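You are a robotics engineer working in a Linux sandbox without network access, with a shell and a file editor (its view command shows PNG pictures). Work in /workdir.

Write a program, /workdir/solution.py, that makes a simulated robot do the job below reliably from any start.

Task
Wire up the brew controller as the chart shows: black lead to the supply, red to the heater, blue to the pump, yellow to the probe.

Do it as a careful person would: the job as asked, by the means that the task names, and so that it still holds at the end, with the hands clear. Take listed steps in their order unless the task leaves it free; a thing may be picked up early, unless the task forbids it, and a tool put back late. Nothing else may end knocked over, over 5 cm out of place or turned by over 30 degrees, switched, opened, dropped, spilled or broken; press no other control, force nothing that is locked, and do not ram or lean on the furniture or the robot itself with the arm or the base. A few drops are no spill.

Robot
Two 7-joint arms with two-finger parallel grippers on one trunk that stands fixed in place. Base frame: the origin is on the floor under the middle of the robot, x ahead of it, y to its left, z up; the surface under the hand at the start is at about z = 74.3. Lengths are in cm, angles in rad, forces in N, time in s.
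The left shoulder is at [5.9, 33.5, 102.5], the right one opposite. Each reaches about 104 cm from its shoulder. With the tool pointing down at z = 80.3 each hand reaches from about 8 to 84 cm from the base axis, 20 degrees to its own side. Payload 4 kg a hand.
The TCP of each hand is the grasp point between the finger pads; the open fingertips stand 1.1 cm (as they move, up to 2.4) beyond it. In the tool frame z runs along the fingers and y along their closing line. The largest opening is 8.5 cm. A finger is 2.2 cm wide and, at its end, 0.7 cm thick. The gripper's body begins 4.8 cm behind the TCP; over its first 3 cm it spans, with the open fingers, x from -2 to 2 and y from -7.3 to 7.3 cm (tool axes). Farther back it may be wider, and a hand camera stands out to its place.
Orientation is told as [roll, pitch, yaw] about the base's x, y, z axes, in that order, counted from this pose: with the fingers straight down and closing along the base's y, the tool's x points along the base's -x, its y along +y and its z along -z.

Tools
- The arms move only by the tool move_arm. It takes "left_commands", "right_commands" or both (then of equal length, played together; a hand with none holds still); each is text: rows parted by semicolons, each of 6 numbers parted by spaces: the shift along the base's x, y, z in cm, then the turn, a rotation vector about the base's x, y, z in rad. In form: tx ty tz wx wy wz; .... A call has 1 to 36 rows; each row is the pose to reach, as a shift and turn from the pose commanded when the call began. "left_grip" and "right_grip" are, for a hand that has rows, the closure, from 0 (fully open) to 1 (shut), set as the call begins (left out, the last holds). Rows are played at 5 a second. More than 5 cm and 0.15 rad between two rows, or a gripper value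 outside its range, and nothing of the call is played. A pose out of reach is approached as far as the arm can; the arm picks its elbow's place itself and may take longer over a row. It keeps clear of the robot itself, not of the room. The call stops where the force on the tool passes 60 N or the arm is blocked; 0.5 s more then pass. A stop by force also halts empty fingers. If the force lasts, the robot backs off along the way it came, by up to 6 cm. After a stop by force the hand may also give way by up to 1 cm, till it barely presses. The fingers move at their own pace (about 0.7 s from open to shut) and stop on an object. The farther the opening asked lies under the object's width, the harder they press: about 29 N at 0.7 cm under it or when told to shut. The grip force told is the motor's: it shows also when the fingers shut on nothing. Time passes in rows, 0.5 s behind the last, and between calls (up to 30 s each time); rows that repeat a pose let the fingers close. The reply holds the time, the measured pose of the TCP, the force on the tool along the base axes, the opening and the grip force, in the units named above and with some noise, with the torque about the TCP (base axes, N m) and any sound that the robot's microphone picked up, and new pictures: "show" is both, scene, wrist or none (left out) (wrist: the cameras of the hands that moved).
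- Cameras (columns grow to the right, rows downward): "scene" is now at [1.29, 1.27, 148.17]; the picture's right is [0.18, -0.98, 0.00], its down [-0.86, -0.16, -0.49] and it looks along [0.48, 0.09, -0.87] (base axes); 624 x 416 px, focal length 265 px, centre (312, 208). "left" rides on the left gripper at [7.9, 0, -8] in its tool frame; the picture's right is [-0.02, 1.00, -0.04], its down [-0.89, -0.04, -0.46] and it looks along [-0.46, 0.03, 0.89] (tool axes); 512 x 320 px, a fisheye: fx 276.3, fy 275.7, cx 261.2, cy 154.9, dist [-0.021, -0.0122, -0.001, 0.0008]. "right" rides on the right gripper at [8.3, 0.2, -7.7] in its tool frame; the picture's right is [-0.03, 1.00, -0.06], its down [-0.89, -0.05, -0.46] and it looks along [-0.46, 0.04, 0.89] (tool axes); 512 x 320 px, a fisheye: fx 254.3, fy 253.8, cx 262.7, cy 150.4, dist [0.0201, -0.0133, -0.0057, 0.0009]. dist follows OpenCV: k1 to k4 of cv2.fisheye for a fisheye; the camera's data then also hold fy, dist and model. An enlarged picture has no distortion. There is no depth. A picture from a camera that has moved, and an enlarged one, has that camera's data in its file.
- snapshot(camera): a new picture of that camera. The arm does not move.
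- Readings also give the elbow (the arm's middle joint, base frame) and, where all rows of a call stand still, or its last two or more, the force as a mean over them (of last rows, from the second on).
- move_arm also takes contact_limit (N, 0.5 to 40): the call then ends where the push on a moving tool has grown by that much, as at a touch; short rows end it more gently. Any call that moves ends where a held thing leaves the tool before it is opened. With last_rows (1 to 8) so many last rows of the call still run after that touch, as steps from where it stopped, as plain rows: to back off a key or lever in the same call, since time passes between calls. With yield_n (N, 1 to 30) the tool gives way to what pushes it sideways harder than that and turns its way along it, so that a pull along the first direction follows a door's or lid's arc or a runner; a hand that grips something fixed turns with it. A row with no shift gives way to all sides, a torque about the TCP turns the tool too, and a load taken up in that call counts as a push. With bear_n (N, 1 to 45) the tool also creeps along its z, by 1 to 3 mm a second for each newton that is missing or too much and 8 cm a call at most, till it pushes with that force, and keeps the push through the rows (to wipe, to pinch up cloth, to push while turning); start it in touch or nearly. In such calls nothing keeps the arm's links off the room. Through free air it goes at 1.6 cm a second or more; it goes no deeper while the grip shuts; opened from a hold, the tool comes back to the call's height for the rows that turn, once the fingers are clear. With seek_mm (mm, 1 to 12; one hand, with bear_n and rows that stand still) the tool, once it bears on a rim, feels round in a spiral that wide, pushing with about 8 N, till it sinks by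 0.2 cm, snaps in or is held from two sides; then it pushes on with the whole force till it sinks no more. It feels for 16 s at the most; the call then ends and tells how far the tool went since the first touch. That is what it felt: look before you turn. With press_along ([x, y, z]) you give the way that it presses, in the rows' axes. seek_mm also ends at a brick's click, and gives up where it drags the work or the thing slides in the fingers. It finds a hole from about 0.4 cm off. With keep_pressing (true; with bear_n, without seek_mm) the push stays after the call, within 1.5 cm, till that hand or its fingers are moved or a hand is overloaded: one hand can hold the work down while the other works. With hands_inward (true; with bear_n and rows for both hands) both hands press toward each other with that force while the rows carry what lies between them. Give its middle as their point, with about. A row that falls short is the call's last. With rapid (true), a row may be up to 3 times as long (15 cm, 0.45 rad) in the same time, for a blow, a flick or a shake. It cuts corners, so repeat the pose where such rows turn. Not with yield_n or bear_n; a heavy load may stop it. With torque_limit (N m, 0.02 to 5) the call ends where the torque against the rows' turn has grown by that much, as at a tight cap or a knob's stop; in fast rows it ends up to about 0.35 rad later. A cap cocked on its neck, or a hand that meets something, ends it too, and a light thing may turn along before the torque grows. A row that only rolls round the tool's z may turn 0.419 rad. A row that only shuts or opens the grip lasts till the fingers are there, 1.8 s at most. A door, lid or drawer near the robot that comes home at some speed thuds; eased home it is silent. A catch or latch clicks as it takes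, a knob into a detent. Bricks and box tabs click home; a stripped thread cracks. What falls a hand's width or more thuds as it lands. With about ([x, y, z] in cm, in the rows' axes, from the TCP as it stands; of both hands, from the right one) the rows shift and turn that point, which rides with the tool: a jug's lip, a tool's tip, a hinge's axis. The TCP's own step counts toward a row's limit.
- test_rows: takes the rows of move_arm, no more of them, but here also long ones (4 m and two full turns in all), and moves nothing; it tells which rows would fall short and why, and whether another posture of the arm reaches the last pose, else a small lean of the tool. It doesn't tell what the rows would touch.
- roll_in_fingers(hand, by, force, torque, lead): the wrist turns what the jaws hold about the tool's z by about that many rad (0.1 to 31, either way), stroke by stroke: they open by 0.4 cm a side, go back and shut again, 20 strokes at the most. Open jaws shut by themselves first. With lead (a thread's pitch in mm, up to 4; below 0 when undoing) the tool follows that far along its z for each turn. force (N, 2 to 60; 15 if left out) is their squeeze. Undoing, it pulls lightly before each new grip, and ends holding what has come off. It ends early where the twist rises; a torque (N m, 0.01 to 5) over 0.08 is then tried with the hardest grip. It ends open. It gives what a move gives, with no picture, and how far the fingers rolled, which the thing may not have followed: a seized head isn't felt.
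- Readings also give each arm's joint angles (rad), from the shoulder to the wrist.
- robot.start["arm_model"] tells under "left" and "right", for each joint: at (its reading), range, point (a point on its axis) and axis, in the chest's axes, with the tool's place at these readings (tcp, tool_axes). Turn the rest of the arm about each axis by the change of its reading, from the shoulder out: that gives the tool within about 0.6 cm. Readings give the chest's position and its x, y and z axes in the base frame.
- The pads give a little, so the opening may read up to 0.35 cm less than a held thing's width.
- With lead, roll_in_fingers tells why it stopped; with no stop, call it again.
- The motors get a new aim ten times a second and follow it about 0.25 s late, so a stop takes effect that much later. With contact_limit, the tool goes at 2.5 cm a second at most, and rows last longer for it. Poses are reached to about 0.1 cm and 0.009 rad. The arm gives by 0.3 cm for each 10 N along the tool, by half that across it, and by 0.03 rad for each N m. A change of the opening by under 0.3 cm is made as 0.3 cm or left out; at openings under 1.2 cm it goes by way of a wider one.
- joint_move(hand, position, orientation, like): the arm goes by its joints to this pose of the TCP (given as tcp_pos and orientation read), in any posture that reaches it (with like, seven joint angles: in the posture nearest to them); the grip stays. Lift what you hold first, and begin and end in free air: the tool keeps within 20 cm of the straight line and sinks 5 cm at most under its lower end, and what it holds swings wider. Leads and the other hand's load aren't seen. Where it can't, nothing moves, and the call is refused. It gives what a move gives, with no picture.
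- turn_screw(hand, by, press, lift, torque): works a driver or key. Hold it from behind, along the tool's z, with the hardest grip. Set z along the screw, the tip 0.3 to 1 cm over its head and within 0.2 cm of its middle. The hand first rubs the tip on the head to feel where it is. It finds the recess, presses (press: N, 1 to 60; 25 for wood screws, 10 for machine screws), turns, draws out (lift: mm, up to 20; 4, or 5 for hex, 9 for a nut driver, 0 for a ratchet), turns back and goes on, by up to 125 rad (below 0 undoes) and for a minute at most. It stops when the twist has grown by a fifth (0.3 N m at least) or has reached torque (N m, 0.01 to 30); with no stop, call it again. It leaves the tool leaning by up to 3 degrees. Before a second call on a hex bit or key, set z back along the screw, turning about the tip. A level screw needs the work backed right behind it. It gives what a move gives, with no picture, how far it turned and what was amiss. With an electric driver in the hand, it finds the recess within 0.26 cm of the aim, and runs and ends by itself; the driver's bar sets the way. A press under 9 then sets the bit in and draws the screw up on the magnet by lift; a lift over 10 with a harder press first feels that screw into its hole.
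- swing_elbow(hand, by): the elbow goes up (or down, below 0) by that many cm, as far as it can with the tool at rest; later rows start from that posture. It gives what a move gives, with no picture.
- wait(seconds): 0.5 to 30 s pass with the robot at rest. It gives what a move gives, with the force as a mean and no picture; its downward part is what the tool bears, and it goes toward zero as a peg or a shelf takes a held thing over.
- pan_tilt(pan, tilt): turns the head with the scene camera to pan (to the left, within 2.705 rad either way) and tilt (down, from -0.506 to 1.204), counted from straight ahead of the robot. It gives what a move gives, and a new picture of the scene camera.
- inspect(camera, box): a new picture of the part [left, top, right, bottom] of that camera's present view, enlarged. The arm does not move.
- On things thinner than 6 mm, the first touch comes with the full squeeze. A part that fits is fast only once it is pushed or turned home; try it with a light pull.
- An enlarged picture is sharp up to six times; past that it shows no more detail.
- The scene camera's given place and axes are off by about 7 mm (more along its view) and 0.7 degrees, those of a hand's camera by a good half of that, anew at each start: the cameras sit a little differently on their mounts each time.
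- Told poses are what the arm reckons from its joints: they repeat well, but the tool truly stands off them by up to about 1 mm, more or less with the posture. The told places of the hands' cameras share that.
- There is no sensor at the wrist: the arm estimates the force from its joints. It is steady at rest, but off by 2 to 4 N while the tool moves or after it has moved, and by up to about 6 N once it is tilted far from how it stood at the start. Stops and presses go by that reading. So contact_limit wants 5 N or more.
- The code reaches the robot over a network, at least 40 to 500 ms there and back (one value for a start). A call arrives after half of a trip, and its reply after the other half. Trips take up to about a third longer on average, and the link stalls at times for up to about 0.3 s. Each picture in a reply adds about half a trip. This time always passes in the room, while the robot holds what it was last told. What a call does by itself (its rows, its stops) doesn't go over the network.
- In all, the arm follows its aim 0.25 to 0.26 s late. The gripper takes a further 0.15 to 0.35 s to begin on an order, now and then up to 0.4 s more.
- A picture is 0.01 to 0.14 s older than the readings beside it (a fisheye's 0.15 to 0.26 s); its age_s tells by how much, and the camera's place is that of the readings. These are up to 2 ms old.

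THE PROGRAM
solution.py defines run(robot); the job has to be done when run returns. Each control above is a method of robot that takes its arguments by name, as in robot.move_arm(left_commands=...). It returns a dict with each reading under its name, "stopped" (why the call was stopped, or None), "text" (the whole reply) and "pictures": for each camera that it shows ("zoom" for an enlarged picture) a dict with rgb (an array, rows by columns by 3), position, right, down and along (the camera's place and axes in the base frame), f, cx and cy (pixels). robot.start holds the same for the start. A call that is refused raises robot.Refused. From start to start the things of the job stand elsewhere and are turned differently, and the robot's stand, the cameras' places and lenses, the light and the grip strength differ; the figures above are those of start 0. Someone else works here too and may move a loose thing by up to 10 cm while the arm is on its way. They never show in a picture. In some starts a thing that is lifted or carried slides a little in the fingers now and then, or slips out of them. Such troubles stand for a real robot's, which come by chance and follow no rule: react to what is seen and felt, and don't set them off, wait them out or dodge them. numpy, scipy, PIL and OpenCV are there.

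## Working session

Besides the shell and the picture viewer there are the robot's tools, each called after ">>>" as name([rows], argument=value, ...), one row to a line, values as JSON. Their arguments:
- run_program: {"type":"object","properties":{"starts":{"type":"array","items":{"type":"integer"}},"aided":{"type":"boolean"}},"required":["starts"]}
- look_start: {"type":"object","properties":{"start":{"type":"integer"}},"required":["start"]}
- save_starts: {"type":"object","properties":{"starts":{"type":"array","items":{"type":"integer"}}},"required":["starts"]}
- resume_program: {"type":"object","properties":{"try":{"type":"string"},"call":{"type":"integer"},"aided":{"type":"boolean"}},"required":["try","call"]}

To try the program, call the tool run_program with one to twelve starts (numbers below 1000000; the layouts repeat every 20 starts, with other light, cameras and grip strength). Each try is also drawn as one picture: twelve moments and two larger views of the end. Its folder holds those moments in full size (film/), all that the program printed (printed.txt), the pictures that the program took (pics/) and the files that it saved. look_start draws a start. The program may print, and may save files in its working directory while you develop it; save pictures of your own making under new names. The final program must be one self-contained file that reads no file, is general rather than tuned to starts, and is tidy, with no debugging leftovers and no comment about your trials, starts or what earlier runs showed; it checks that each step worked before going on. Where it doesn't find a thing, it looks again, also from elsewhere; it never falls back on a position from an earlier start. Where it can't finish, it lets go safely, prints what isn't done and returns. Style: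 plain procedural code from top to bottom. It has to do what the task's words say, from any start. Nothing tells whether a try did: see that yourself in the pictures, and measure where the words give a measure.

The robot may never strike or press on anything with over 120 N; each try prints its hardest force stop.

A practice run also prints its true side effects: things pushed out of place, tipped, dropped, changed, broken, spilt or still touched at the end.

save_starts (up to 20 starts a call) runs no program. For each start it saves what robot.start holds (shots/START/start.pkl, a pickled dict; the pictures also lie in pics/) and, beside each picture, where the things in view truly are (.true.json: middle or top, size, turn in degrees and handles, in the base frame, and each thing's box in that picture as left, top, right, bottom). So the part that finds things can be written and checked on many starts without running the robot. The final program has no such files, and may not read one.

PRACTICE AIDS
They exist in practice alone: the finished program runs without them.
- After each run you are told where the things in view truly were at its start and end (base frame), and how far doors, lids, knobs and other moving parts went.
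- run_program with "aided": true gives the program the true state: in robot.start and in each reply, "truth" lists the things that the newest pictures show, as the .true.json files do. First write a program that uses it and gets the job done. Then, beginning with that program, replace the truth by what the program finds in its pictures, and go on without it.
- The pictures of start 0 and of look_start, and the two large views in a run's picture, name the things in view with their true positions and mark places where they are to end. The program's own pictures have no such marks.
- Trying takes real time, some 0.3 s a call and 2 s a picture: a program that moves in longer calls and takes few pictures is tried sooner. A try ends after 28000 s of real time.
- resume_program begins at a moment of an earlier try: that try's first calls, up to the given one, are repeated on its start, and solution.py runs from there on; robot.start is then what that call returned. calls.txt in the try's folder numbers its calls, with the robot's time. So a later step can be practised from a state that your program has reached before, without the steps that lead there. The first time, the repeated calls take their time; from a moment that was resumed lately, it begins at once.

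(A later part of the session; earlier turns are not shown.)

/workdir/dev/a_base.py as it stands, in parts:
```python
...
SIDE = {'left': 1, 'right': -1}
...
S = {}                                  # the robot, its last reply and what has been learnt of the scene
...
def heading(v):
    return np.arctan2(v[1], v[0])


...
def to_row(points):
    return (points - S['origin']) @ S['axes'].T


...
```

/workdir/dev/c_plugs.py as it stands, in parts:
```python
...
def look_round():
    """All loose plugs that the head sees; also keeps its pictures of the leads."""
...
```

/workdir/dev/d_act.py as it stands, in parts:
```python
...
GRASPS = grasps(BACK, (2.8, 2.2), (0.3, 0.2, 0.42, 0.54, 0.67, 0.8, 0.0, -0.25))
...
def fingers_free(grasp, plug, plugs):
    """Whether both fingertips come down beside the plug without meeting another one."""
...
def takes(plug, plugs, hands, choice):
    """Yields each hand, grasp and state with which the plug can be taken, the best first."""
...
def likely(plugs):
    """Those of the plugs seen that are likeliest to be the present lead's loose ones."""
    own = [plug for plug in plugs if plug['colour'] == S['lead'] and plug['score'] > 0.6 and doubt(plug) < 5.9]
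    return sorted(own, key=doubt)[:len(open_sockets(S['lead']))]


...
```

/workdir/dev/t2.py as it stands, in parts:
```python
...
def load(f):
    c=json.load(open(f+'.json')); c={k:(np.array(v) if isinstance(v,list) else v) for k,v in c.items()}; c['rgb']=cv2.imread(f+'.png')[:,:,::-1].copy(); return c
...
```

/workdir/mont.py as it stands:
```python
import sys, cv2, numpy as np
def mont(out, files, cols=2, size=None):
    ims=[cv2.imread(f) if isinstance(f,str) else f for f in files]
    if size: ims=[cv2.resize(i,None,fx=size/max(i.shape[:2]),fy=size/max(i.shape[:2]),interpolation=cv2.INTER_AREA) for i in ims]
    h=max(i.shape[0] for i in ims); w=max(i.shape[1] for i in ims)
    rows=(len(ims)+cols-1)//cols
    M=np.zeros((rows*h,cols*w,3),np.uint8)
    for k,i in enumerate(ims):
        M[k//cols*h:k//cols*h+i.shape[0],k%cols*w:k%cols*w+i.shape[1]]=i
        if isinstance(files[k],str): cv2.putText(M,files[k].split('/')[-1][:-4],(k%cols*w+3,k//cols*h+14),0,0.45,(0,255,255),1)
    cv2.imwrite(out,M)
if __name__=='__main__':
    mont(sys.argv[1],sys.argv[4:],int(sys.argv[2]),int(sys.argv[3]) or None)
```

>>> run_program(starts=[112,105,107,108,115,117,119,116], aided=true)

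```text
start 112: the program ran to its end; ended at 2137 s after 856 calls; force stops 0; side effects: none; picture: runs/030_start112/film.png
truly, at the start (base frame, cm): black lead middle [80.6, -3.0, 74.7]; black plug middle [68.7, 2.0, 75.2], turned -96.0 degrees; black plug middle [67.2, -3.6, 75.2], turned -118.0 degrees; red lead middle [47.7, 76.7, 74.7]; red plug middle [61.2, 75.0, 75.2], turned -104.0 degrees; red plug middle [58.9, 70.9, 75.2], turned -114.0 degrees; blue lead middle [62.4, 61.1, 74.7]; blue plug middle [48.7, 60.6, 75.2], turned -82.0 degrees; blue plug middle [50.8, 56.6, 75.2], turned -90.0 degrees; yellow lead middle [74.9, -10.7, 74.8]; yellow plug middle [82.4, -1.0, 75.2], turned -68.0 degrees; yellow plug middle [90.0, -7.7, 75.2], turned -69.0 degrees
truly, at the end (base frame, cm): black lead middle [50.4, 35.7, 77.0]; black plug middle [62.2, 29.0, 79.2], turned 103.0 degrees; black plug middle [57.6, 47.3, 79.2], turned -53.0 degrees; red lead middle [44.3, 43.0, 75.7]; red plug middle [47.0, 60.1, 75.2], turned -17.0 degrees; red plug middle [59.4, 40.4, 79.2], turned -76.0 degrees; blue lead middle [52.7, 20.3, 76.4]; blue plug middle [66.6, 12.5, 79.2], turned 104.0 degrees; blue plug middle [61.0, 33.7, 79.2], turned 106.0 degrees; yellow lead middle [56.0, 12.2, 77.4]; yellow plug middle [63.7, 24.2, 79.2], turned 104.0 degrees; yellow plug middle [68.6, 5.8, 79.2], turned 104.0 degrees
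Not done: the red lead does not join the controller and the heater.

start 105: the program ran to its end; ended at 840 s after 308 calls; force stops 0; side effects: none; picture: runs/030_start105/film.png
truly, at the start (base frame, cm): black lead middle [85.3, -28.8, 74.3]; black plug middle [71.3, -25.6, 74.8], turned -75.0 degrees; black plug middle [74.1, -35.4, 74.8], turned -63.0 degrees; red lead middle [56.9, 51.9, 74.4]; red plug middle [63.8, 42.3, 74.9], turned -150.0 degrees; red plug middle [67.5, 43.7, 74.8], turned -153.0 degrees; blue lead middle [65.8, 34.6, 74.4]; blue plug middle [50.8, 36.6, 74.8], turned -78.0 degrees; blue plug middle [57.8, 23.9, 74.8], turned -76.0 degrees; yellow lead middle [73.9, -47.0, 74.4]; yellow plug middle [87.9, -44.8, 74.8], turned -85.0 degrees; yellow plug middle [86.2, -48.9, 74.8], turned -81.0 degrees
truly, at the end (base frame, cm): black lead middle [54.5, 11.5, 76.5]; black plug middle [63.8, 21.7, 78.9], turned 98.0 degrees; black plug middle [65.4, 2.9, 78.9], turned 157.0 degrees; red lead middle [55.9, 3.1, 76.7]; red plug middle [64.4, 14.7, 79.0], turned -84.0 degrees; red plug middle [66.3, -7.3, 79.0], turned -35.0 degrees; blue lead middle [56.3, -3.9, 77.2]; blue plug middle [66.9, -14.1, 78.9], turned -89.0 degrees; blue plug middle [65.0, 8.0, 79.0], turned 95.0 degrees; yellow lead middle [56.3, -12.3, 76.9]; yellow plug middle [67.7, -21.1, 79.0], turned -86.0 degrees; yellow plug middle [66.0, -2.2, 78.9], turned -85.0 degrees

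start 107: the program ran to its end; ended at 615 s after 283 calls; force stops 0; side effects: none; picture: runs/030_start107/film.png
truly, at the start (base frame, cm): black lead middle [71.6, -32.4, 74.4]; black plug middle [58.7, -32.3, 74.9], turned -79.0 degrees; black plug middle [58.7, -35.1, 74.9], turned -87.0 degrees; red lead middle [57.2, 42.3, 74.4]; red plug middle [66.8, 43.6, 74.9], turned -117.0 degrees; red plug middle [72.1, 38.1, 74.9], turned -100.0 degrees; blue lead middle [78.0, 32.8, 74.4]; blue plug middle [65.1, 28.9, 74.9], turned -67.0 degrees; blue plug middle [68.5, 23.6, 74.9], turned -55.0 degrees; yellow lead middle [49.7, -36.6, 74.4]; yellow plug middle [63.8, -37.5, 74.9], turned -99.0 degrees; yellow plug middle [57.9, -47.9, 74.9], turned -138.0 degrees
truly, at the end (base frame, cm): black lead middle [71.6, -32.4, 74.4]; black plug middle [58.7, -32.3, 74.9], turned -79.0 degrees; black plug middle [58.7, -35.1, 74.9], turned -87.0 degrees; red lead middle [50.4, 0.6, 76.6]; red plug middle [58.4, -11.4, 78.9], turned -98.0 degrees; red plug middle [61.5, 10.0, 78.9], turned -97.0 degrees; blue lead middle [49.5, -6.3, 76.9]; blue plug middle [57.6, -18.4, 78.8], turned -150.0 degrees; blue plug middle [60.4, 3.2, 78.8], turned 84.0 degrees; yellow lead middle [47.8, -14.5, 76.7]; yellow plug middle [56.8, -25.4, 78.9], turned -99.0 degrees; yellow plug middle [59.3, -6.6, 78.8], turned -97.0 degrees
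Not done: the black lead does not join the controller and the supply.

start 108: the program ran to its end; ended at 805 s after 322 calls; force stops 0; side effects: none; picture: runs/030_start108/film.png
truly, at the start (base frame, cm): black lead middle [65.7, -31.2, 75.1]; black plug middle [59.7, -18.2, 75.6], turned -105.0 degrees; black plug middle [51.9, -32.0, 75.6], turned -86.0 degrees; red lead middle [64.4, 41.8, 75.1]; red plug middle [75.9, 43.8, 75.6], turned -105.0 degrees; red plug middle [78.4, 37.8, 75.6], turned -103.0 degrees; blue lead middle [84.6, 23.2, 75.1]; blue plug middle [73.3, 26.6, 75.6], turned -93.0 degrees; blue plug middle [70.6, 24.1, 75.6], turned -111.0 degrees; yellow lead middle [56.9, -55.3, 75.1]; yellow plug middle [63.1, -43.7, 75.6], turned -50.0 degrees; yellow plug middle [70.9, -50.6, 75.6], turned -58.0 degrees
truly, at the end (base frame, cm): black lead middle [60.7, 7.4, 77.4]; black plug middle [68.2, -2.3, 79.5], turned 84.0 degrees; black plug middle [70.1, 16.6, 79.4], turned -93.0 degrees; red lead middle [57.2, 0.7, 77.6]; red plug middle [67.3, -11.9, 79.5], turned -96.0 degrees; red plug middle [69.4, 9.4, 79.5], turned -95.0 degrees; blue lead middle [58.6, -6.7, 77.5]; blue plug middle [68.6, 2.5, 79.5], turned 85.0 degrees; blue plug middle [66.8, -19.1, 79.4], turned 84.0 degrees; yellow lead middle [56.8, -15.7, 77.3]; yellow plug middle [66.3, -26.2, 79.5], turned -96.0 degrees; yellow plug middle [67.9, -7.1, 79.5], turned -95.0 degrees

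start 115: the program ran to its end; ended at 939 s after 383 calls; force stops 0; side effects: none; picture: runs/030_start115/film.png
truly, at the start (base frame, cm): black lead middle [71.7, -25.8, 75.1]; black plug middle [58.6, -27.2, 75.6], turned -80.0 degrees; black plug middle [59.4, -29.0, 75.6], turned -87.0 degrees; red lead middle [63.0, 41.2, 75.3]; red plug middle [75.1, 46.1, 75.6], turned -54.0 degrees; red plug middle [74.7, 41.5, 75.6], turned -44.0 degrees; blue lead middle [61.2, 36.3, 75.1]; blue plug middle [51.8, 36.0, 75.6], turned -91.0 degrees; blue plug middle [48.8, 33.9, 75.6], turned -103.0 degrees; yellow lead middle [59.3, -32.0, 75.2]; yellow plug middle [72.4, -32.3, 75.6], turned -125.0 degrees; yellow plug middle [71.3, -34.5, 75.6], turned -111.0 degrees; wiring chart middle [84.0, 10.7, 99.9], turned -82.0 degrees
truly, at the end (base frame, cm): black lead middle [43.1, 16.5, 77.5]; black plug middle [53.5, 9.0, 79.7], turned 96.0 degrees; black plug middle [50.8, 27.6, 79.7], turned 99.0 degrees; red lead middle [44.3, 8.9, 77.7]; red plug middle [51.8, 20.6, 79.7], turned -81.0 degrees; red plug middle [55.0, -1.2, 79.7], turned 36.0 degrees; blue lead middle [44.3, 3.9, 78.9]; blue plug middle [52.8, 13.9, 79.7], turned 99.0 degrees; blue plug middle [56.0, -8.0, 79.7], turned 98.0 degrees; yellow lead middle [45.7, -7.1, 78.2]; yellow plug middle [54.5, 3.9, 79.7], turned -167.0 degrees; yellow plug middle [57.2, -14.9, 79.7], turned -83.0 degrees

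start 117: the program ran to its end; ended at 910 s after 368 calls; force stops 0; side effects: none; picture: runs/030_start117/film.png
truly, at the start (base frame, cm): black lead middle [62.2, -24.0, 74.5]; black plug middle [52.8, -17.2, 74.9], turned -116.0 degrees; black plug middle [49.3, -19.6, 74.9], turned -111.0 degrees; red lead middle [46.1, 49.6, 74.4]; red plug middle [57.4, 55.4, 74.9], turned -82.0 degrees; red plug middle [59.3, 52.2, 74.9], turned -65.0 degrees; blue lead middle [53.5, 38.8, 74.4]; blue plug middle [40.6, 39.4, 74.9], turned -76.0 degrees; blue plug middle [40.9, 33.3, 74.9], turned -90.0 degrees; yellow lead middle [62.0, -27.9, 74.4]; yellow plug middle [75.6, -27.3, 74.9], turned -93.0 degrees; yellow plug middle [74.8, -32.7, 74.9], turned -101.0 degrees
truly, at the end (base frame, cm): black lead middle [41.3, 21.0, 77.1]; black plug middle [51.6, 12.3, 79.1], turned 92.0 degrees; black plug middle [50.4, 31.1, 79.0], turned -85.0 degrees; red lead middle [42.0, 12.4, 76.4]; red plug middle [52.3, 2.0, 79.0], turned -87.0 degrees; red plug middle [50.9, 24.1, 79.0], turned -85.0 degrees; blue lead middle [42.3, 5.6, 77.0]; blue plug middle [52.7, -4.8, 79.0], turned -155.0 degrees; blue plug middle [51.3, 17.4, 79.0], turned 95.0 degrees; yellow lead middle [42.1, -2.7, 77.1]; yellow plug middle [53.4, -11.7, 79.1], turned -67.0 degrees; yellow plug middle [52.1, 7.1, 79.0], turned -86.0 degrees

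start 119: the program ran to its end; ended at 810 s after 301 calls; force stops 0; side effects: none; picture: runs/030_start119/film.png
truly, at the start (base frame, cm): black lead middle [76.8, -26.9, 75.0]; black plug middle [66.4, -19.8, 75.5], turned -110.0 degrees; black plug middle [63.8, -22.7, 75.5], turned -119.0 degrees; red lead middle [55.5, 49.3, 75.2]; red plug middle [68.5, 50.0, 75.5], turned -96.0 degrees; red plug middle [68.3, 44.6, 75.5], turned -104.0 degrees; blue lead middle [56.1, 47.0, 75.1]; blue plug middle [43.8, 41.8, 75.5], turned -50.0 degrees; blue plug middle [47.4, 36.7, 75.5], turned -55.0 degrees; yellow lead middle [68.1, -46.9, 75.0]; yellow plug middle [70.5, -33.3, 75.5], turned -26.0 degrees; yellow plug middle [75.9, -36.0, 75.5], turned -21.0 degrees
truly, at the end (base frame, cm): black lead middle [45.1, 16.7, 77.0]; black plug middle [53.1, 28.2, 79.5], turned 103.0 degrees; black plug middle [56.9, 9.7, 79.5], turned 101.0 degrees; red lead middle [47.2, 8.5, 77.2]; red plug middle [59.0, -0.2, 79.5], turned -79.0 degrees; red plug middle [54.5, 21.2, 79.6], turned -77.0 degrees; blue lead middle [48.7, 1.8, 77.6]; blue plug middle [60.5, -7.0, 79.5], turned -91.0 degrees; blue plug middle [55.8, 14.5, 79.5], turned 104.0 degrees; yellow lead middle [49.9, -6.7, 77.4]; yellow plug middle [62.2, -13.8, 79.5], turned -79.0 degrees; yellow plug middle [58.2, 4.7, 79.5], turned -78.0 degrees

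start 116: the program ran to its end; ended at 850 s after 314 calls; force stops 0; side effects: none; picture: runs/030_start116/film.png
truly, at the start (base frame, cm): black lead middle [67.2, -20.3, 75.0]; black plug middle [56.6, -13.5, 75.5], turned -134.0 degrees; black plug middle [54.6, -16.1, 75.5], turned -115.0 degrees; red lead middle [49.6, 50.4, 75.0]; red plug middle [55.2, 62.8, 75.5], turned -33.0 degrees; red plug middle [62.1, 56.1, 75.5], turned -57.0 degrees; blue lead middle [63.1, 47.1, 75.0]; blue plug middle [52.4, 44.2, 75.5], turned -103.0 degrees; blue plug middle [55.8, 36.7, 75.5], turned -85.0 degrees; yellow lead middle [58.2, -24.6, 75.0]; yellow plug middle [70.9, -30.5, 75.5], turned -141.0 degrees; yellow plug middle [65.0, -35.8, 75.5], turned -136.0 degrees
truly, at the end (base frame, cm): black lead middle [52.2, 25.8, 76.9]; black plug middle [61.5, 36.3, 79.4], turned 95.0 degrees; black plug middle [62.8, 17.3, 79.4], turned 94.0 degrees; red lead middle [53.2, 17.6, 77.0]; red plug middle [63.6, 7.7, 79.4], turned -86.0 degrees; red plug middle [62.0, 29.1, 79.4], turned -84.0 degrees; blue lead middle [53.5, 10.4, 77.6]; blue plug middle [62.4, 22.1, 79.4], turned 95.0 degrees; blue plug middle [64.4, 0.5, 79.4], turned 94.0 degrees; yellow lead middle [53.9, 2.3, 77.2]; yellow plug middle [65.1, -6.5, 79.4], turned -86.0 degrees; yellow plug middle [63.4, 12.5, 79.4], turned -86.0 degrees
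```

```bash
cd /workdir; ./lg runs/030_start112 2 9 | cut -c1-900; ./lg runs/030_start107 0 2 -s| cut -c1-600
```

```text
#2@120 black [0] [([18.68, -11.65], 0.77)] 290.9 |plan [18.56 -11.81] -1.39 0.97 left 0 |T 97 |touch -0.03 |width 1.51 0.12 |side 0.15 0.19 -0.13 0.56 |[0.02 -0.01] home 0.08/19 max 22
#3@153 red [1, 5] [([-43.91, 5.79], 0.92), ([-47.27, 9.11], 0.92)] 365.4 |plan [-43.91 5.65] -0.68 0.95 left 1 |T 90 |touch -0.04 |width 1.51 0.11 |landing [-48. -3.] |side 0.05 0.1 -0.02 0.6 |[0.05 -0.01] home 0.22/14 max 15
#4@185 red [5] [([-38.95, -7.72], 0.91)] 446.3 |!! move_arm None pop |landing [-48. -3.] |side 0.07 0.02 0.0 0.59 |[-0.06 0.02] home 0.19/14 max 14
#5@215 red [5] [([-38.84, -7.54], 0.9)] 529.0 |!! move_arm None pop |landing [-48. -3.] |side 0.06 -0.03 -0.02 0.59 |[0.02 -0. ] home 0.14/14 max 14
#6@246 red [5] [([-38.81, -7.48], 0.9)] 612.7 |!! move_arm None pop |landing [-48. -3.] |side 0.0 0.02 0.01 0.6 |[0.02 0.05] home 0.10/13 max 15
#7@276 red [5] [([-38.73, -7.67], 0.89)] 696.3 |!! move_arm None pop |landing [-48. -3.] |side -0.01 -0.06 0.01 0.61 |[0. 0.02] home 0.20/12 max 13
#8@306 red [5] [([-38.6 , -7.68], 0.9)] 779.1 |!! move_arm None pop |landing [-48. -3.] |side 0.02 -0.08 0.0 0.6 |[-0.01 -0.01] home 0.21/14 max 15
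#9@336 red [5] [([-38.79, -7.53], 0.9)] 862.1 |!! move_arm None pop |landing [-48. -3.] |side 0.03 0.06 0.01 0.62 |[0.01 -0. ] home 0.05/18 max 18

#0@33 black [0, 3] [([30.89, 1.79], 0.65), ([-70.84, 31.65], 0.64), ([28.16, 1.2 ], 0.61)] 93.9 |plan [30.89 1.79] -3.01 0.65 right o2.8 f-1 t0.3 r-0.15 3 |seen [(yellow, [32.64, 6.98,], 0.96), (black, [30.91, 1.54,], 0.85), (black, [28.17, 1.18,], 0.85)]
#1@38 black [0, 3] [([-70.84, 31.63], 0.64), ([30.87, 1.76], 0.62)] 106.1
#2@42 black [0, 3] [([-70.82, 31.63], 0.64), ([30.89, 1.83], 0.63)] 106.1
```

```bash
cd /workdir && cat > dev/t26.py <<'E'
S.update(pickle.load(open('runs/030_start112/mark_185.pkl','rb'))[0])
import glob
cs=pickle.load(open(sorted(glob.glob('runs/030_start112/*round.pkl'))[4],'rb')); it=iter(cs); zoom=lambda *a: next(it); park=lambda h:None; keep=lambda *a:None
plugs=look_round(); print([(p['colour'],to_row(p['pose'][:3]),round(p['pose'][3]-heading(S['axes'][1]),2),round(p['score'],2)) for p in plugs])
p=likely(plugs)[0]; w=list(takes(p,plugs,list(SIDE),GRASPS)); print(len(w), sum(fingers_free(g,p,plugs) for g in GRASPS))
E
./rt dev/t26.py; ./rt dev/rounds.py runs/030_start112 3 4; cp view/m.png view/a.png; ./rt dev/rounds.py runs/030_start107 0; cp view/m.png view/b.png; python3 mont.py view/m.png 1 1100 view/a.png view/b.png
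```

```text
[('blue', array([-32.21,  -5.75,   0.78]), np.float64(2.82), np.float64(0.95)), ('blue', array([-36.58,  -6.73,   0.78]), np.float64(2.96), np.float64(0.94)), ('red', array([-38.94,  -7.72,   0.78]), np.float64(0.84), np.float64(0.91)), ('yellow', array([35.9 ,  7.12,  0.78]), np.float64(1.42), np.float64(0.91)), ('yellow', array([42.69, 16.3 ,  0.78]), np.float64(0.39), np.float64(0.89)), ('yellow', array([46.74,  3.88,  0.78]), np.float64(4.11), np.float64(0.59)), ('yellow', array([45.21,  6.35,  0.78]), np.float64(0.68), np.float64(0.56)), ('red', array([-27.95, -17.13,   0.78]), np.float64(4.17), np.float64(0.54)), ('red', array([-31.35, -13.98,   0.78]), np.float64(0.62), np.float64(0.53)), ('red', array([-15.16,  -8.56,   0.78]), np.float64(-0.33), np.float64(0.53)), ('red', array([-25.13, -20.78,   0.78]), np.float64(3.91), np.float64(0.52)), ('red', array([-34.45, -10.98,   0.78]), np.float64(4.17), np.float64(0.52)), ('red', array([-29.85, -16.87,   0.78]), np.float64(1.03), np.float64(0.52)), ('red', array([-17.36, -14.34,   0.78]), np.float64(2.8), np.float64(0.52)), ('red', array([-15.15,  -3.29,   0.78]), np.float64(-0.14), np.float64(0.52)), ('red', array([-15.53, -11.09,   0.78]), np.float64(-0.39), np.float64(0.51)), ('red', array([-17.75, -17.64,   0.78]), np.float64(2.83), np.float64(0.51)), ('yellow', array([42.33,  5.24,  0.78]), np.float64(1.61), np.float64(0.51)), ('red', array([-17.07, -12.42,   0.78]), np.float64(2.76), np.float64(0.51)), ('red', array([-16.15, -15.32,   0.78]), np.float64(-0.34), np.float64(0.5)), ('red', array([-16.18,  -6.85,   0.78]), np.float64(0.05), np.float64(0.5)), ('yellow', array([44.03, 10.38,  0.78]), np.float64(0.52), np.float64(0.5))]
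0 0
```

View /workdir/view/m.png

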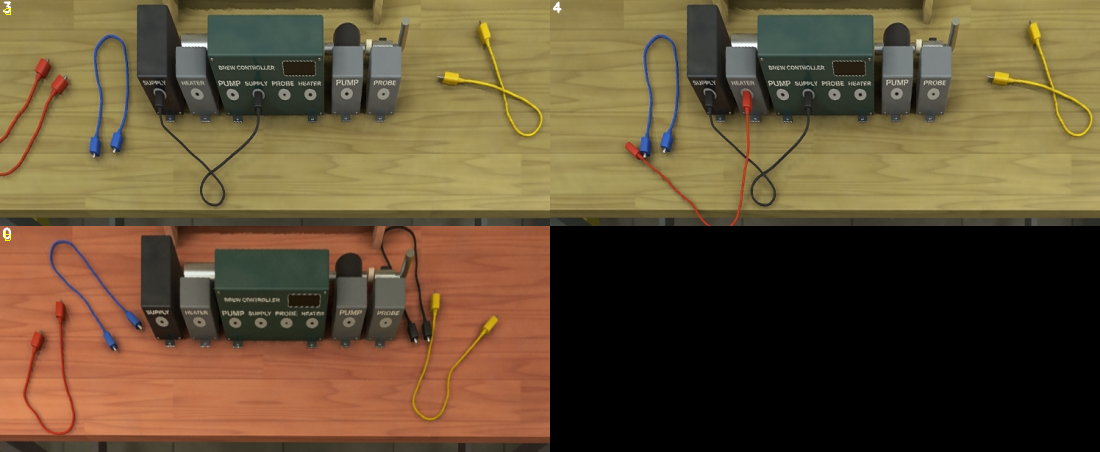

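```bash
cd /workdir && wc -l dev/a_base.py dev/b_survey.py dev/c_plugs.py dev/d_act.py && cat build && cat dev/a_base.py
```

```text
  416 dev/a_base.py
  189 dev/b_survey.py
  229 dev/c_plugs.py
  599 dev/d_act.py
 1433 total
#!/bin/bash
# build [final] : makes solution.py from the parts; 'final' strips the #dev lines
cd /workdir; cat $(cat dev/LIB) > solution.py
if [ "$1" = final ]; then grep -v '#dev$' solution.py | cat -s > /tmp/s.py; python3 - <<'P'
import re
s=open('/workdir/solution.py').read()
s=''.join(l for l in s.splitlines(True) if not l.rstrip().endswith('#dev'))
open('/workdir/solution.py','w').write(re.sub(r'\n{4,}','\n\n\n',s))
P
fi
python3 -m py_compile solution.py && wc -l solution.py
"""Wires the brew controller: finds the sockets and leads, then plugs in both ends of each lead.

Lengths are in cm. A hand's state is (x, y, z, lean about x, lean about y, yaw), with the yaw counted
through, so that a straight line between two states also says which way the wrist turns.
A plug's pose is (x, y, z of its body's middle, yaw, pitch, roll), its own x along the pin.
"""
import cv2
import numpy as np
from scipy import ndimage as ndi
from scipy.optimize import least_squares, linear_sum_assignment
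from scipy.spatial.transform import Rotation
import pickle  #dev
np.set_printoptions(suppress=True, linewidth=220, precision=2)  #dev
LOG = open('log.txt', 'w')  #dev
def log(*a): print(*a, file=LOG, flush=True)  #dev
def keep(name, thing): pickle.dump(thing, open(f"{len(S.setdefault('kept', [])):03d}_{name}.pkl", 'wb')); S['kept'].append(name)  #dev
def mark(name, *more):  #dev
    log('  MARK', name, S.get('calls')); pickle.dump(({k: v for k, v in S.items() if k not in ('robot', 'overview')}, more), open(f"mark_{S.get('calls')}.pkl", 'wb'))  #dev
def restore(robot, path):  #dev
    old, more = pickle.load(open(path, 'rb')); S.update(old, robot=robot, reply=robot.start); return more  #dev

LEADS = {'black': 'SUPPLY', 'red': 'HEATER', 'blue': 'PUMP', 'yellow': 'PROBE'}
SIDE = {'left': 1, 'right': -1}
UP = np.array([0.0, 0.0, 1.0])
DOWN = np.diag([-1.0, 1.0, -1.0])      # the tool's axes at roll = pitch = yaw = 0
HALF = np.array([1.425, 0.775, 0.775])  # half the size of a plug's body
ROUND = 0.3                             # radius of its edges
RING = 1.23                             # radius of the pale disc round a socket
SOCKET_HEIGHT = 4.85                    # of the sockets over the table, until that has been touched
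TIP = 2.35                              # of the nearly shut fingertips beyond the TCP
BACK = 1.8                              # of the fingers' middle behind the front of the plug that they hold
HANG = 51.0                             # height of the TCP over the table at which a lead hangs free
SHOWN = (8.0, 8.0)                      # how far before and over its socket a plug is shown to the other hand
PUSH = 26.0                             # the hardest push on a plug, in N
PINS = {colour: (1.4, 0.18, 0.13) if colour == 'yellow' else (0.95, 0.25, 0.23) for colour in LEADS}
                                        # each lead's pin: length, radius, and from how far off it finds its hole

RNG = np.random.default_rng(0)
S = {}                                  # the robot, its last reply and what has been learnt of the scene
S.update(seated={}, popped=False, labels=['SUPPLY', 'HEATER', 'PUMP', 'SUPPLY', 'PROBE', 'HEATER', 'PUMP', 'PROBE'])  #dev


# ---------------------------------------------------------------- geometry

def unit(v):
    return np.asarray(v, float) / np.linalg.norm(v)


def wrap(angle):
    return (angle + np.pi) % (2 * np.pi) - np.pi


def ramp(x, low, high):
    return np.clip((x - low) / (high - low), 0, 1)


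def cross(a, b):
    return np.array([a[1] * b[2] - a[2] * b[1], a[2] * b[0] - a[0] * b[2], a[0] * b[1] - a[1] * b[0]])


def rotation(vector):
    return cv2.Rodrigues(np.asarray(vector, float))[0]


def heading(v):
    return np.arctan2(v[1], v[0])


def grid(origin, a, b, span_a, span_b, step):
    """Points on a plane, laid out as a picture: columns along a, rows along b."""
    u = np.arange(span_a[0], span_a[1] + step / 2, step)
    v = np.arange(span_b[0], span_b[1] + step / 2, step)
    return np.asarray(origin, float) + u[None, :, None] * np.asarray(a) + v[:, None, None] * np.asarray(b)


def climb(score, x, spread, rounds=7, count=160):
    """The vector near x with the best score, by sampling ever more closely round the best."""
    spread = np.array(spread, float)
    for _ in range(rounds):
        tries = x + RNG.normal(size=(count, len(x))) * spread
        tries[0] = x
        best = tries[np.argsort(-score(tries))[:count // 8]]
        x, spread = best.mean(0), 0.35 * spread + 0.75 * best.std(0)
    return x


def set_row(sockets):
    """Row coordinates: along the sockets to the right, into the boxes, and up from the table."""
    right = np.linalg.svd((sockets - sockets.mean(0)) * [1, 1, 0])[2][0]
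    right = right * np.sign(right @ (sockets[-1] - sockets[0]))
    S['sockets'], S['axes'] = sockets, np.array([right, cross(UP, right), UP])
    S['origin'] = sockets.mean(0) - SOCKET_HEIGHT * UP
    at = to_row(sockets)[:, 0]
    S['blocks'] = [                               # left, right, front, back, top, bottom
        [at[0] - 3.0, at[0] + 3.0, -0.1, 14.5, 8.6, 0],
        [at[0], at[7] + 3.0, -0.1, 12.0, 8.6, 0],
        [at[2] - 3.2, at[5] + 3.2, -0.1, 11.0, 12.4, 0],
        [at[7] - 1.0, at[7] + 4.0, 7.0, 12.5, 14.0, 0],
        [-23.5, 23.5, 17.0, 45.0, 42.0, 0]]


def blocks():
    """What stands on the table, in row coordinates: the boxes, the chart and the plugs that are in."""
    return np.array(S['blocks'] + [[e - 0.9, e + 0.9, -4.2, 0, SOCKET_HEIGHT + 0.9, SOCKET_HEIGHT - 0.9]
                                   for e in to_row(S['sockets'])[list(S['seated']), 0]])


def to_row(points):
    return (points - S['origin']) @ S['axes'].T


def from_row(points):
    return S['origin'] + np.asarray(points, float) @ S['axes']


# ---------------------------------------------------------------- arms

def call(name, **arguments):
    reply = getattr(S['robot'], name)(**arguments)
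    S['calls'] = S.get('calls', 0) + 1  #dev
    if 'left_tcp_pos' in reply:
        S['reply'] = reply
    S['popped'] |= 'pop' in str(reply.get('heard'))
    if reply.get('truth'): S['truth'] = reply['truth']  #dev
    if reply.get('stopped') or reply.get('heard'): log('   !!', name, reply.get('stopped'), reply.get('heard'))  #dev
    return reply


def other_hand(hand):
    return 'left' if hand == 'right' else 'right'


def reading(hand, name):
    return np.array(S['reply'][f'{hand}_{name}'])


def tool_pose(hand, reply=None):
    reply = reply or S['reply']
    turn = Rotation.from_euler('xyz', reply[hand + '_orientation']).as_matrix()
    return np.array(reply[hand + '_tcp_pos']), turn @ DOWN


def to_wrist(hand, p, R):
    return p - 30.95 * R[:, 2] - np.array([6.0, 33.0 * SIDE[hand], 102.5])


def nearer_first(place):
    return sorted(SIDE, key=lambda hand: np.linalg.norm(to_wrist(hand, place, DOWN)))


def joints(hand, p, R):
    """Joint angles for a tool pose with the elbow up, or None where it is out of reach."""
    upper, fore, s = 42.08, 31.44, SIDE[hand]
    d = to_wrist(hand, p, R)
    far = np.linalg.norm(d)
    if not 26 < far < 73.0:
        return None
    out = unit(d * [1, 1, 0])
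    elbow = np.arccos((far ** 2 - upper ** 2 - fore ** 2) / (2 * upper * fore))
    lift = np.arccos(d[2] / far) - np.arctan2(fore * np.sin(elbow), upper + fore * np.cos(elbow))
    forearm = out * np.sin(lift + elbow) + UP * np.cos(lift + elbow)
    hinge, level, bend = cross(forearm, R[:, 2]), cross(UP, out), np.arccos(forearm @ R[:, 2])
    straight = bend < 0.3 or unit(hinge) @ level < 0.22
    hinge = unit(hinge + straight * level * (0.5 - hinge @ level))
    twist = np.arctan2(cross(level, hinge) @ forearm, level @ hinge)
    spin = np.arctan2(cross(hinge, -R[:, 1]) @ R[:, 2], hinge @ -R[:, 1])
    if straight and not (S['labels'] and bend < 0.8 and abs(spin) < 2.3):
        return None                               # turned far, as in the survey, a nearly straight wrist flips over
    return np.array([-s * heading(d), lift, 0, elbow, s * twist, bend, s * spin])


def as_state(hand, p, R, q):
    axis = cross(-UP, R[:, 2])
    size = np.linalg.norm(axis)
    lean = axis / (size + 1e-12) * np.arctan2(size, -R[2, 2])
    yaw = heading((rotation(-lean) @ R @ DOWN)[:, 0])
    near = heading(to_wrist(hand, p, R)) + np.pi - SIDE[hand] * (q[6] + q[4] * np.cos(q[5]))
    return np.r_[p, lean[:2], near + wrap(yaw - near)]


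def state(hand, p, R):
    """The state for a tool pose, or None where the arm's joints do not allow it."""
    q = joints(hand, p, R)
    if q is None or abs(q[6]) > 2.9 or q[5] > 1.95:
        return None
    return as_state(hand, p, R, q)


def tool_axes(x):
    return rotation([x[3], x[4], 0]) @ rotation([0, 0, x[5]]) @ DOWN


def here(hand):
    return as_state(hand, *tool_pose(hand), reading(hand, 'joint angles'))


def shifted(x, by):
    return x + np.r_[by, 0, 0, 0]


def hull(opening):
    """Points on the outside of the gripper, its camera and the wrist, in the tool's axes."""
    w = opening / 2
    rings = [(0, 1.1, w + 0.75, TIP), (0, 1.1, w + 1.3, -1.2), (0, 1.3, w + 3.1, -2.8),
             (0, 1.4, w / 2 + 5.0, -4.7), (0, 1.4, 6.8, -6.4), (0, 1.9, 3.5, -4.8), (0, 3.8, 3.8, -10),
             (8, 2.3, 2.3, -7.3), (8, 2.3, 2.3, -12), (-4.5, 1.2, 2, -8.4), (2, 6.2, 4.6, -14),
             (2, 6.2, 4.6, -18), (0, 4.8, 4.8, -24), (0, 5.5, 5.5, -31)]
    return np.array([[x + a * dx, b * dy, z] for x, dx, dy, z in rings for a in (-1, 0, 1) for b in (-1, 0, 1)])


def room(points):
    """How far the nearest of these points stays from what stands on the table."""
    q, b = to_row(points)[:, None], blocks()
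    return np.max([b[:, 0] - q[..., 0], q[..., 0] - b[:, 1], b[:, 2] - q[..., 1], q[..., 1] - b[:, 3],
                   q[..., 2] - b[:, 4]], axis=0).min()


def line(a, b, step, spin):
    d = b - a
    count = int(np.ceil(max(np.linalg.norm(d[:3]) / step, (np.linalg.norm(d[3:5]) + abs(d[5])) / spin, 1)))
    return [a + d * i / count for i in range(1, count + 1)]


def eased(hand, x):
    """The state with its yaw held back as far as needed to keep the wrist off its stop."""
    R = tool_axes(x)
    q = joints(hand, x[:3], R)
    if q is None:
        return x
    spin = SIDE[hand] * q[6] - x[5] + as_state(hand, x[:3], R, q)[5]
    return np.r_[x[:5], x[5] + spin - np.clip(spin, -2.899, 2.899)]


def steps(hand, way, step, spin):
    """The way in short steps, without its start."""
    path = [way[0]]
    for a, b in zip(way, way[1:]):
        for x in line(a, b, step, spin):
            path += line(path[-1], eased(hand, x), 4.9, 1.05 * spin)
    return path[1:]


def passable(hand, way, body, margin=0.3):
    """Whether the arm can follow a way to its end while the body's points keep off the boxes."""
    if any(x is None for x in way) or abs(eased(hand, way[-1])[5] - way[-1][5]) > 0.01:
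        return False
    for x in steps(hand, way, 2.5, 0.2):
        R = tool_axes(x)
        if state(hand, x[:3], R) is None or room(x[:3] + body @ R.T) < margin:
            return False
    return True


def rows_text(rows):
    return '; '.join(' '.join(f'{value:.4f}' for value in row) for row in rows)


def move(hand, *goals, step=4.0, spin=0.14, hold=2, opening=None, **limits):
    """Leads the hand through the states; tells whether it got through."""
    path = steps(hand, [here(hand), *goals], step, spin)
    path += path[-1:] * hold
    if opening is not None:
        limits[hand + '_grip'] = 1 - opening / 8.5
    p, R = tool_pose(hand)
    stopped = False
    while path and not stopped:
        rows = []
        while path and len(rows) < 36 and (not rows or np.linalg.norm(rows[-1][3:]) < 2.8):
            x = path.pop(0)
            rows.append(np.r_[x[:3] - p, Rotation.from_matrix(tool_axes(x) @ R.T).as_rotvec()])
        stopped = call('move_arm', **{hand + '_commands': rows_text(rows)}, **limits)['stopped']
        p, R = x[:3], tool_axes(x)
    log('    ', hand, 'to', to_row(x[:3]), x[3:], 'err', here(hand) - x, 'F', reading(hand, 'wrist_force'), 'open', reading(hand, 'opening'), 't', S['reply']['time_s'])  #dev
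    return not stopped


def nudge(hand, shift, turn=(0, 0, 0), rows=2, hold=1):
    """Changes the hand's commanded pose, which under load is not where the hand stands."""
    parts = [np.r_[shift, turn] * min(i / rows, 1) for i in range(1, rows + hold + 1)]
    return call('move_arm', **{hand + '_commands': rows_text(parts)})


def grip(hand, opening):
    call('move_arm', **{hand + '_commands': '0 0 0 0 0 0', hand + '_grip': 1 - opening / 8.5})
    return float(reading(hand, 'opening'))


def parked(hand):
    return np.array([32, 66 * SIDE[hand], 106, 0, 0, np.pi + 0.9 * SIDE[hand]])


def set_posture(hand):
    """Brings the arm by its joints to its resting place, elbow up and wrist in the middle of its range."""
    x = parked(hand)
    R = tool_axes(x)
    for _ in range(3):
        try:
            call('joint_move', hand=hand, position=x[:3].tolist(), like=joints(hand, x[:3], R).tolist(),
                 orientation=Rotation.from_matrix(R @ DOWN).as_euler('xyz').tolist())
            log('  POSTURE', hand)  #dev
            return
        except S['robot'].Refused:
            call('swing_elbow', hand=hand, by=15)


def clear_view():
    """Swings both arms out to the sides, from wherever they start."""
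    shifts = {hand: np.r_[parked(hand)[:3] - tool_pose(hand)[0], 0, 0, 0] for hand in SIDE}
    count = int(max(np.linalg.norm(shift) for shift in shifts.values()) / 4.5) + 1
    call('move_arm', **{hand + '_commands': rows_text([shift * i / count for i in range(1, count + 1)])
                        for hand, shift in shifts.items()})
    for hand in SIDE:
        set_posture(hand)


def free_way(hand, start, goal):
    """States that lead the empty hand from start to goal over the boxes, or None."""
    body = hull(3.0)
    for height, margin in ((14, 2), (20, 2), (27, 2), (14, 0.3), (11, 0.3), (20, 0.3)):
        a, b = (shifted(x, UP * max(0, S['origin'][2] + height - x[2])) for x in (start, goal))
        middle = (a + b) / 2
        nearer = shifted(middle, S['axes'][1] * min(0, -14 - to_row(middle[:3])[1]))
        for way in ([a, b], [a, nearer, b], [a, np.r_[nearer[:5], a[5]], np.r_[nearer[:5], b[5]], b]):
            if passable(hand, way[:-1] + [eased(hand, b)], body, margin):
                return way + [goal]
    return None


def travel(hand, goal, opening=None):
    park(other_hand(hand))
    way = free_way(hand, here(hand), goal)
    if way is None:
        park(hand)
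        way = free_way(hand, here(hand), goal)
    if way is None: log('  NO WAY', hand, here(hand), goal)  #dev
    return way is not None and move(hand, *way, opening=opening)


def park(hand):
    x, goal = here(hand), parked(hand)
    if np.abs(x - goal).max() < 0.3:
        return
    way = free_way(hand, x, goal)
    if way is None:
        over = shifted(x, UP * max(0, S['origin'][2] + 20 - x[2]))
        way = [over, shifted(over, S['axes'][1] * min(0, -14 - to_row(x[:3])[1])), goal]
    move(hand, *way, hold=0)
    if np.abs(here(hand) - goal).max() > 0.5 or np.abs(reading(hand, 'joint angles')[[2, 4]]).max() > 0.6:
        set_posture(hand)


# ---------------------------------------------------------------- cameras

def camera_axes(c):
    return np.array([c['right'], c['down'], c['along']])


def project(c, points):
    X = (np.atleast_2d(points) - c['position']) @ camera_axes(c).T
    if c.get('model') == 'fisheye':
        r = np.hypot(X[:, 0], X[:, 1]) + 1e-9
        t, k = np.arctan2(r, X[:, 2]), c['dist']
        scale = t * (1 + k[0] * t ** 2 + k[1] * t ** 4 + k[2] * t ** 6 + k[3] * t ** 8) / r
    else:
        scale = 1 / np.maximum(X[:, 2], 1e-3)
    return np.c_[c['cx'] + c['f'] * X[:, 0] * scale, c['cy'] + c.get('fy', c['f']) * X[:, 1] * scale]


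def lookup(c, image, points):
    """What an image taken by camera c holds at a table of points; 0 outside it."""
    uv = (project(c, points.reshape(-1, 3)) - 0.5).astype(np.float32).reshape(len(points), -1, 2)
    values = cv2.remap(np.asarray(image, np.float32), uv[..., 0], uv[..., 1], cv2.INTER_LINEAR)
    return values.reshape(points.shape[:-1] + image.shape[2:])


def in_view(c, points):
    return lookup(c, np.ones(c['rgb'].shape[:2]), points) > 0.99


def corrected(c, error):
    """The camera's data with the shift and turn of its mount, given in its own axes, put right."""
    axes = camera_axes(c)
    right, down, along = rotation(error[3:]) @ axes
    return dict(c, position=c['position'] + error[:3] @ axes, right=right, down=down, along=along)


def snapshot(name):
    return corrected(call('snapshot', camera=name)['pictures'][name], S['errors'][name])


def present(hand):
    """The hand camera's data where the hand now stands, without taking a picture."""
    c = S['start']['pictures'][hand]
    (p0, R0), (p, R) = tool_pose(hand, S['start']), tool_pose(hand)
    right, down, along = camera_axes(c) @ R0 @ R.T
    return dict(c, position=p + (c['position'] - p0) @ R0 @ R.T, right=right, down=down, along=along)


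def zoom(name, points):
    """An enlarged picture of the part of a camera's view that holds these points."""
    c = S['head'] if name == 'scene' else present(name)
    size = np.array(c['rgb'].shape[1::-1])
    uv = project(corrected(c, S['errors'][name]), points.reshape(-1, 3))
    low = np.clip(uv.min(0), 0, size - 40)
    high = np.clip(uv.max(0), low + 40, size)
    picture = call('inspect', camera=name, box=[int(v) for v in (*low, *high)])['pictures']['zoom']
    return corrected(picture, S['errors'][name])


def aimed(hand, target, R, distance):
    """The state with tool axes R in which the hand's camera has the target just over its picture's middle."""
    c = S['start']['pictures'][hand]
    p0, R0 = tool_pose(hand, S['start'])
    look = unit(c['along'] - 0.15 * np.array(c['down']))
    return state(hand, target - R @ R0.T @ (distance * look + c['position'] - p0), R)
```

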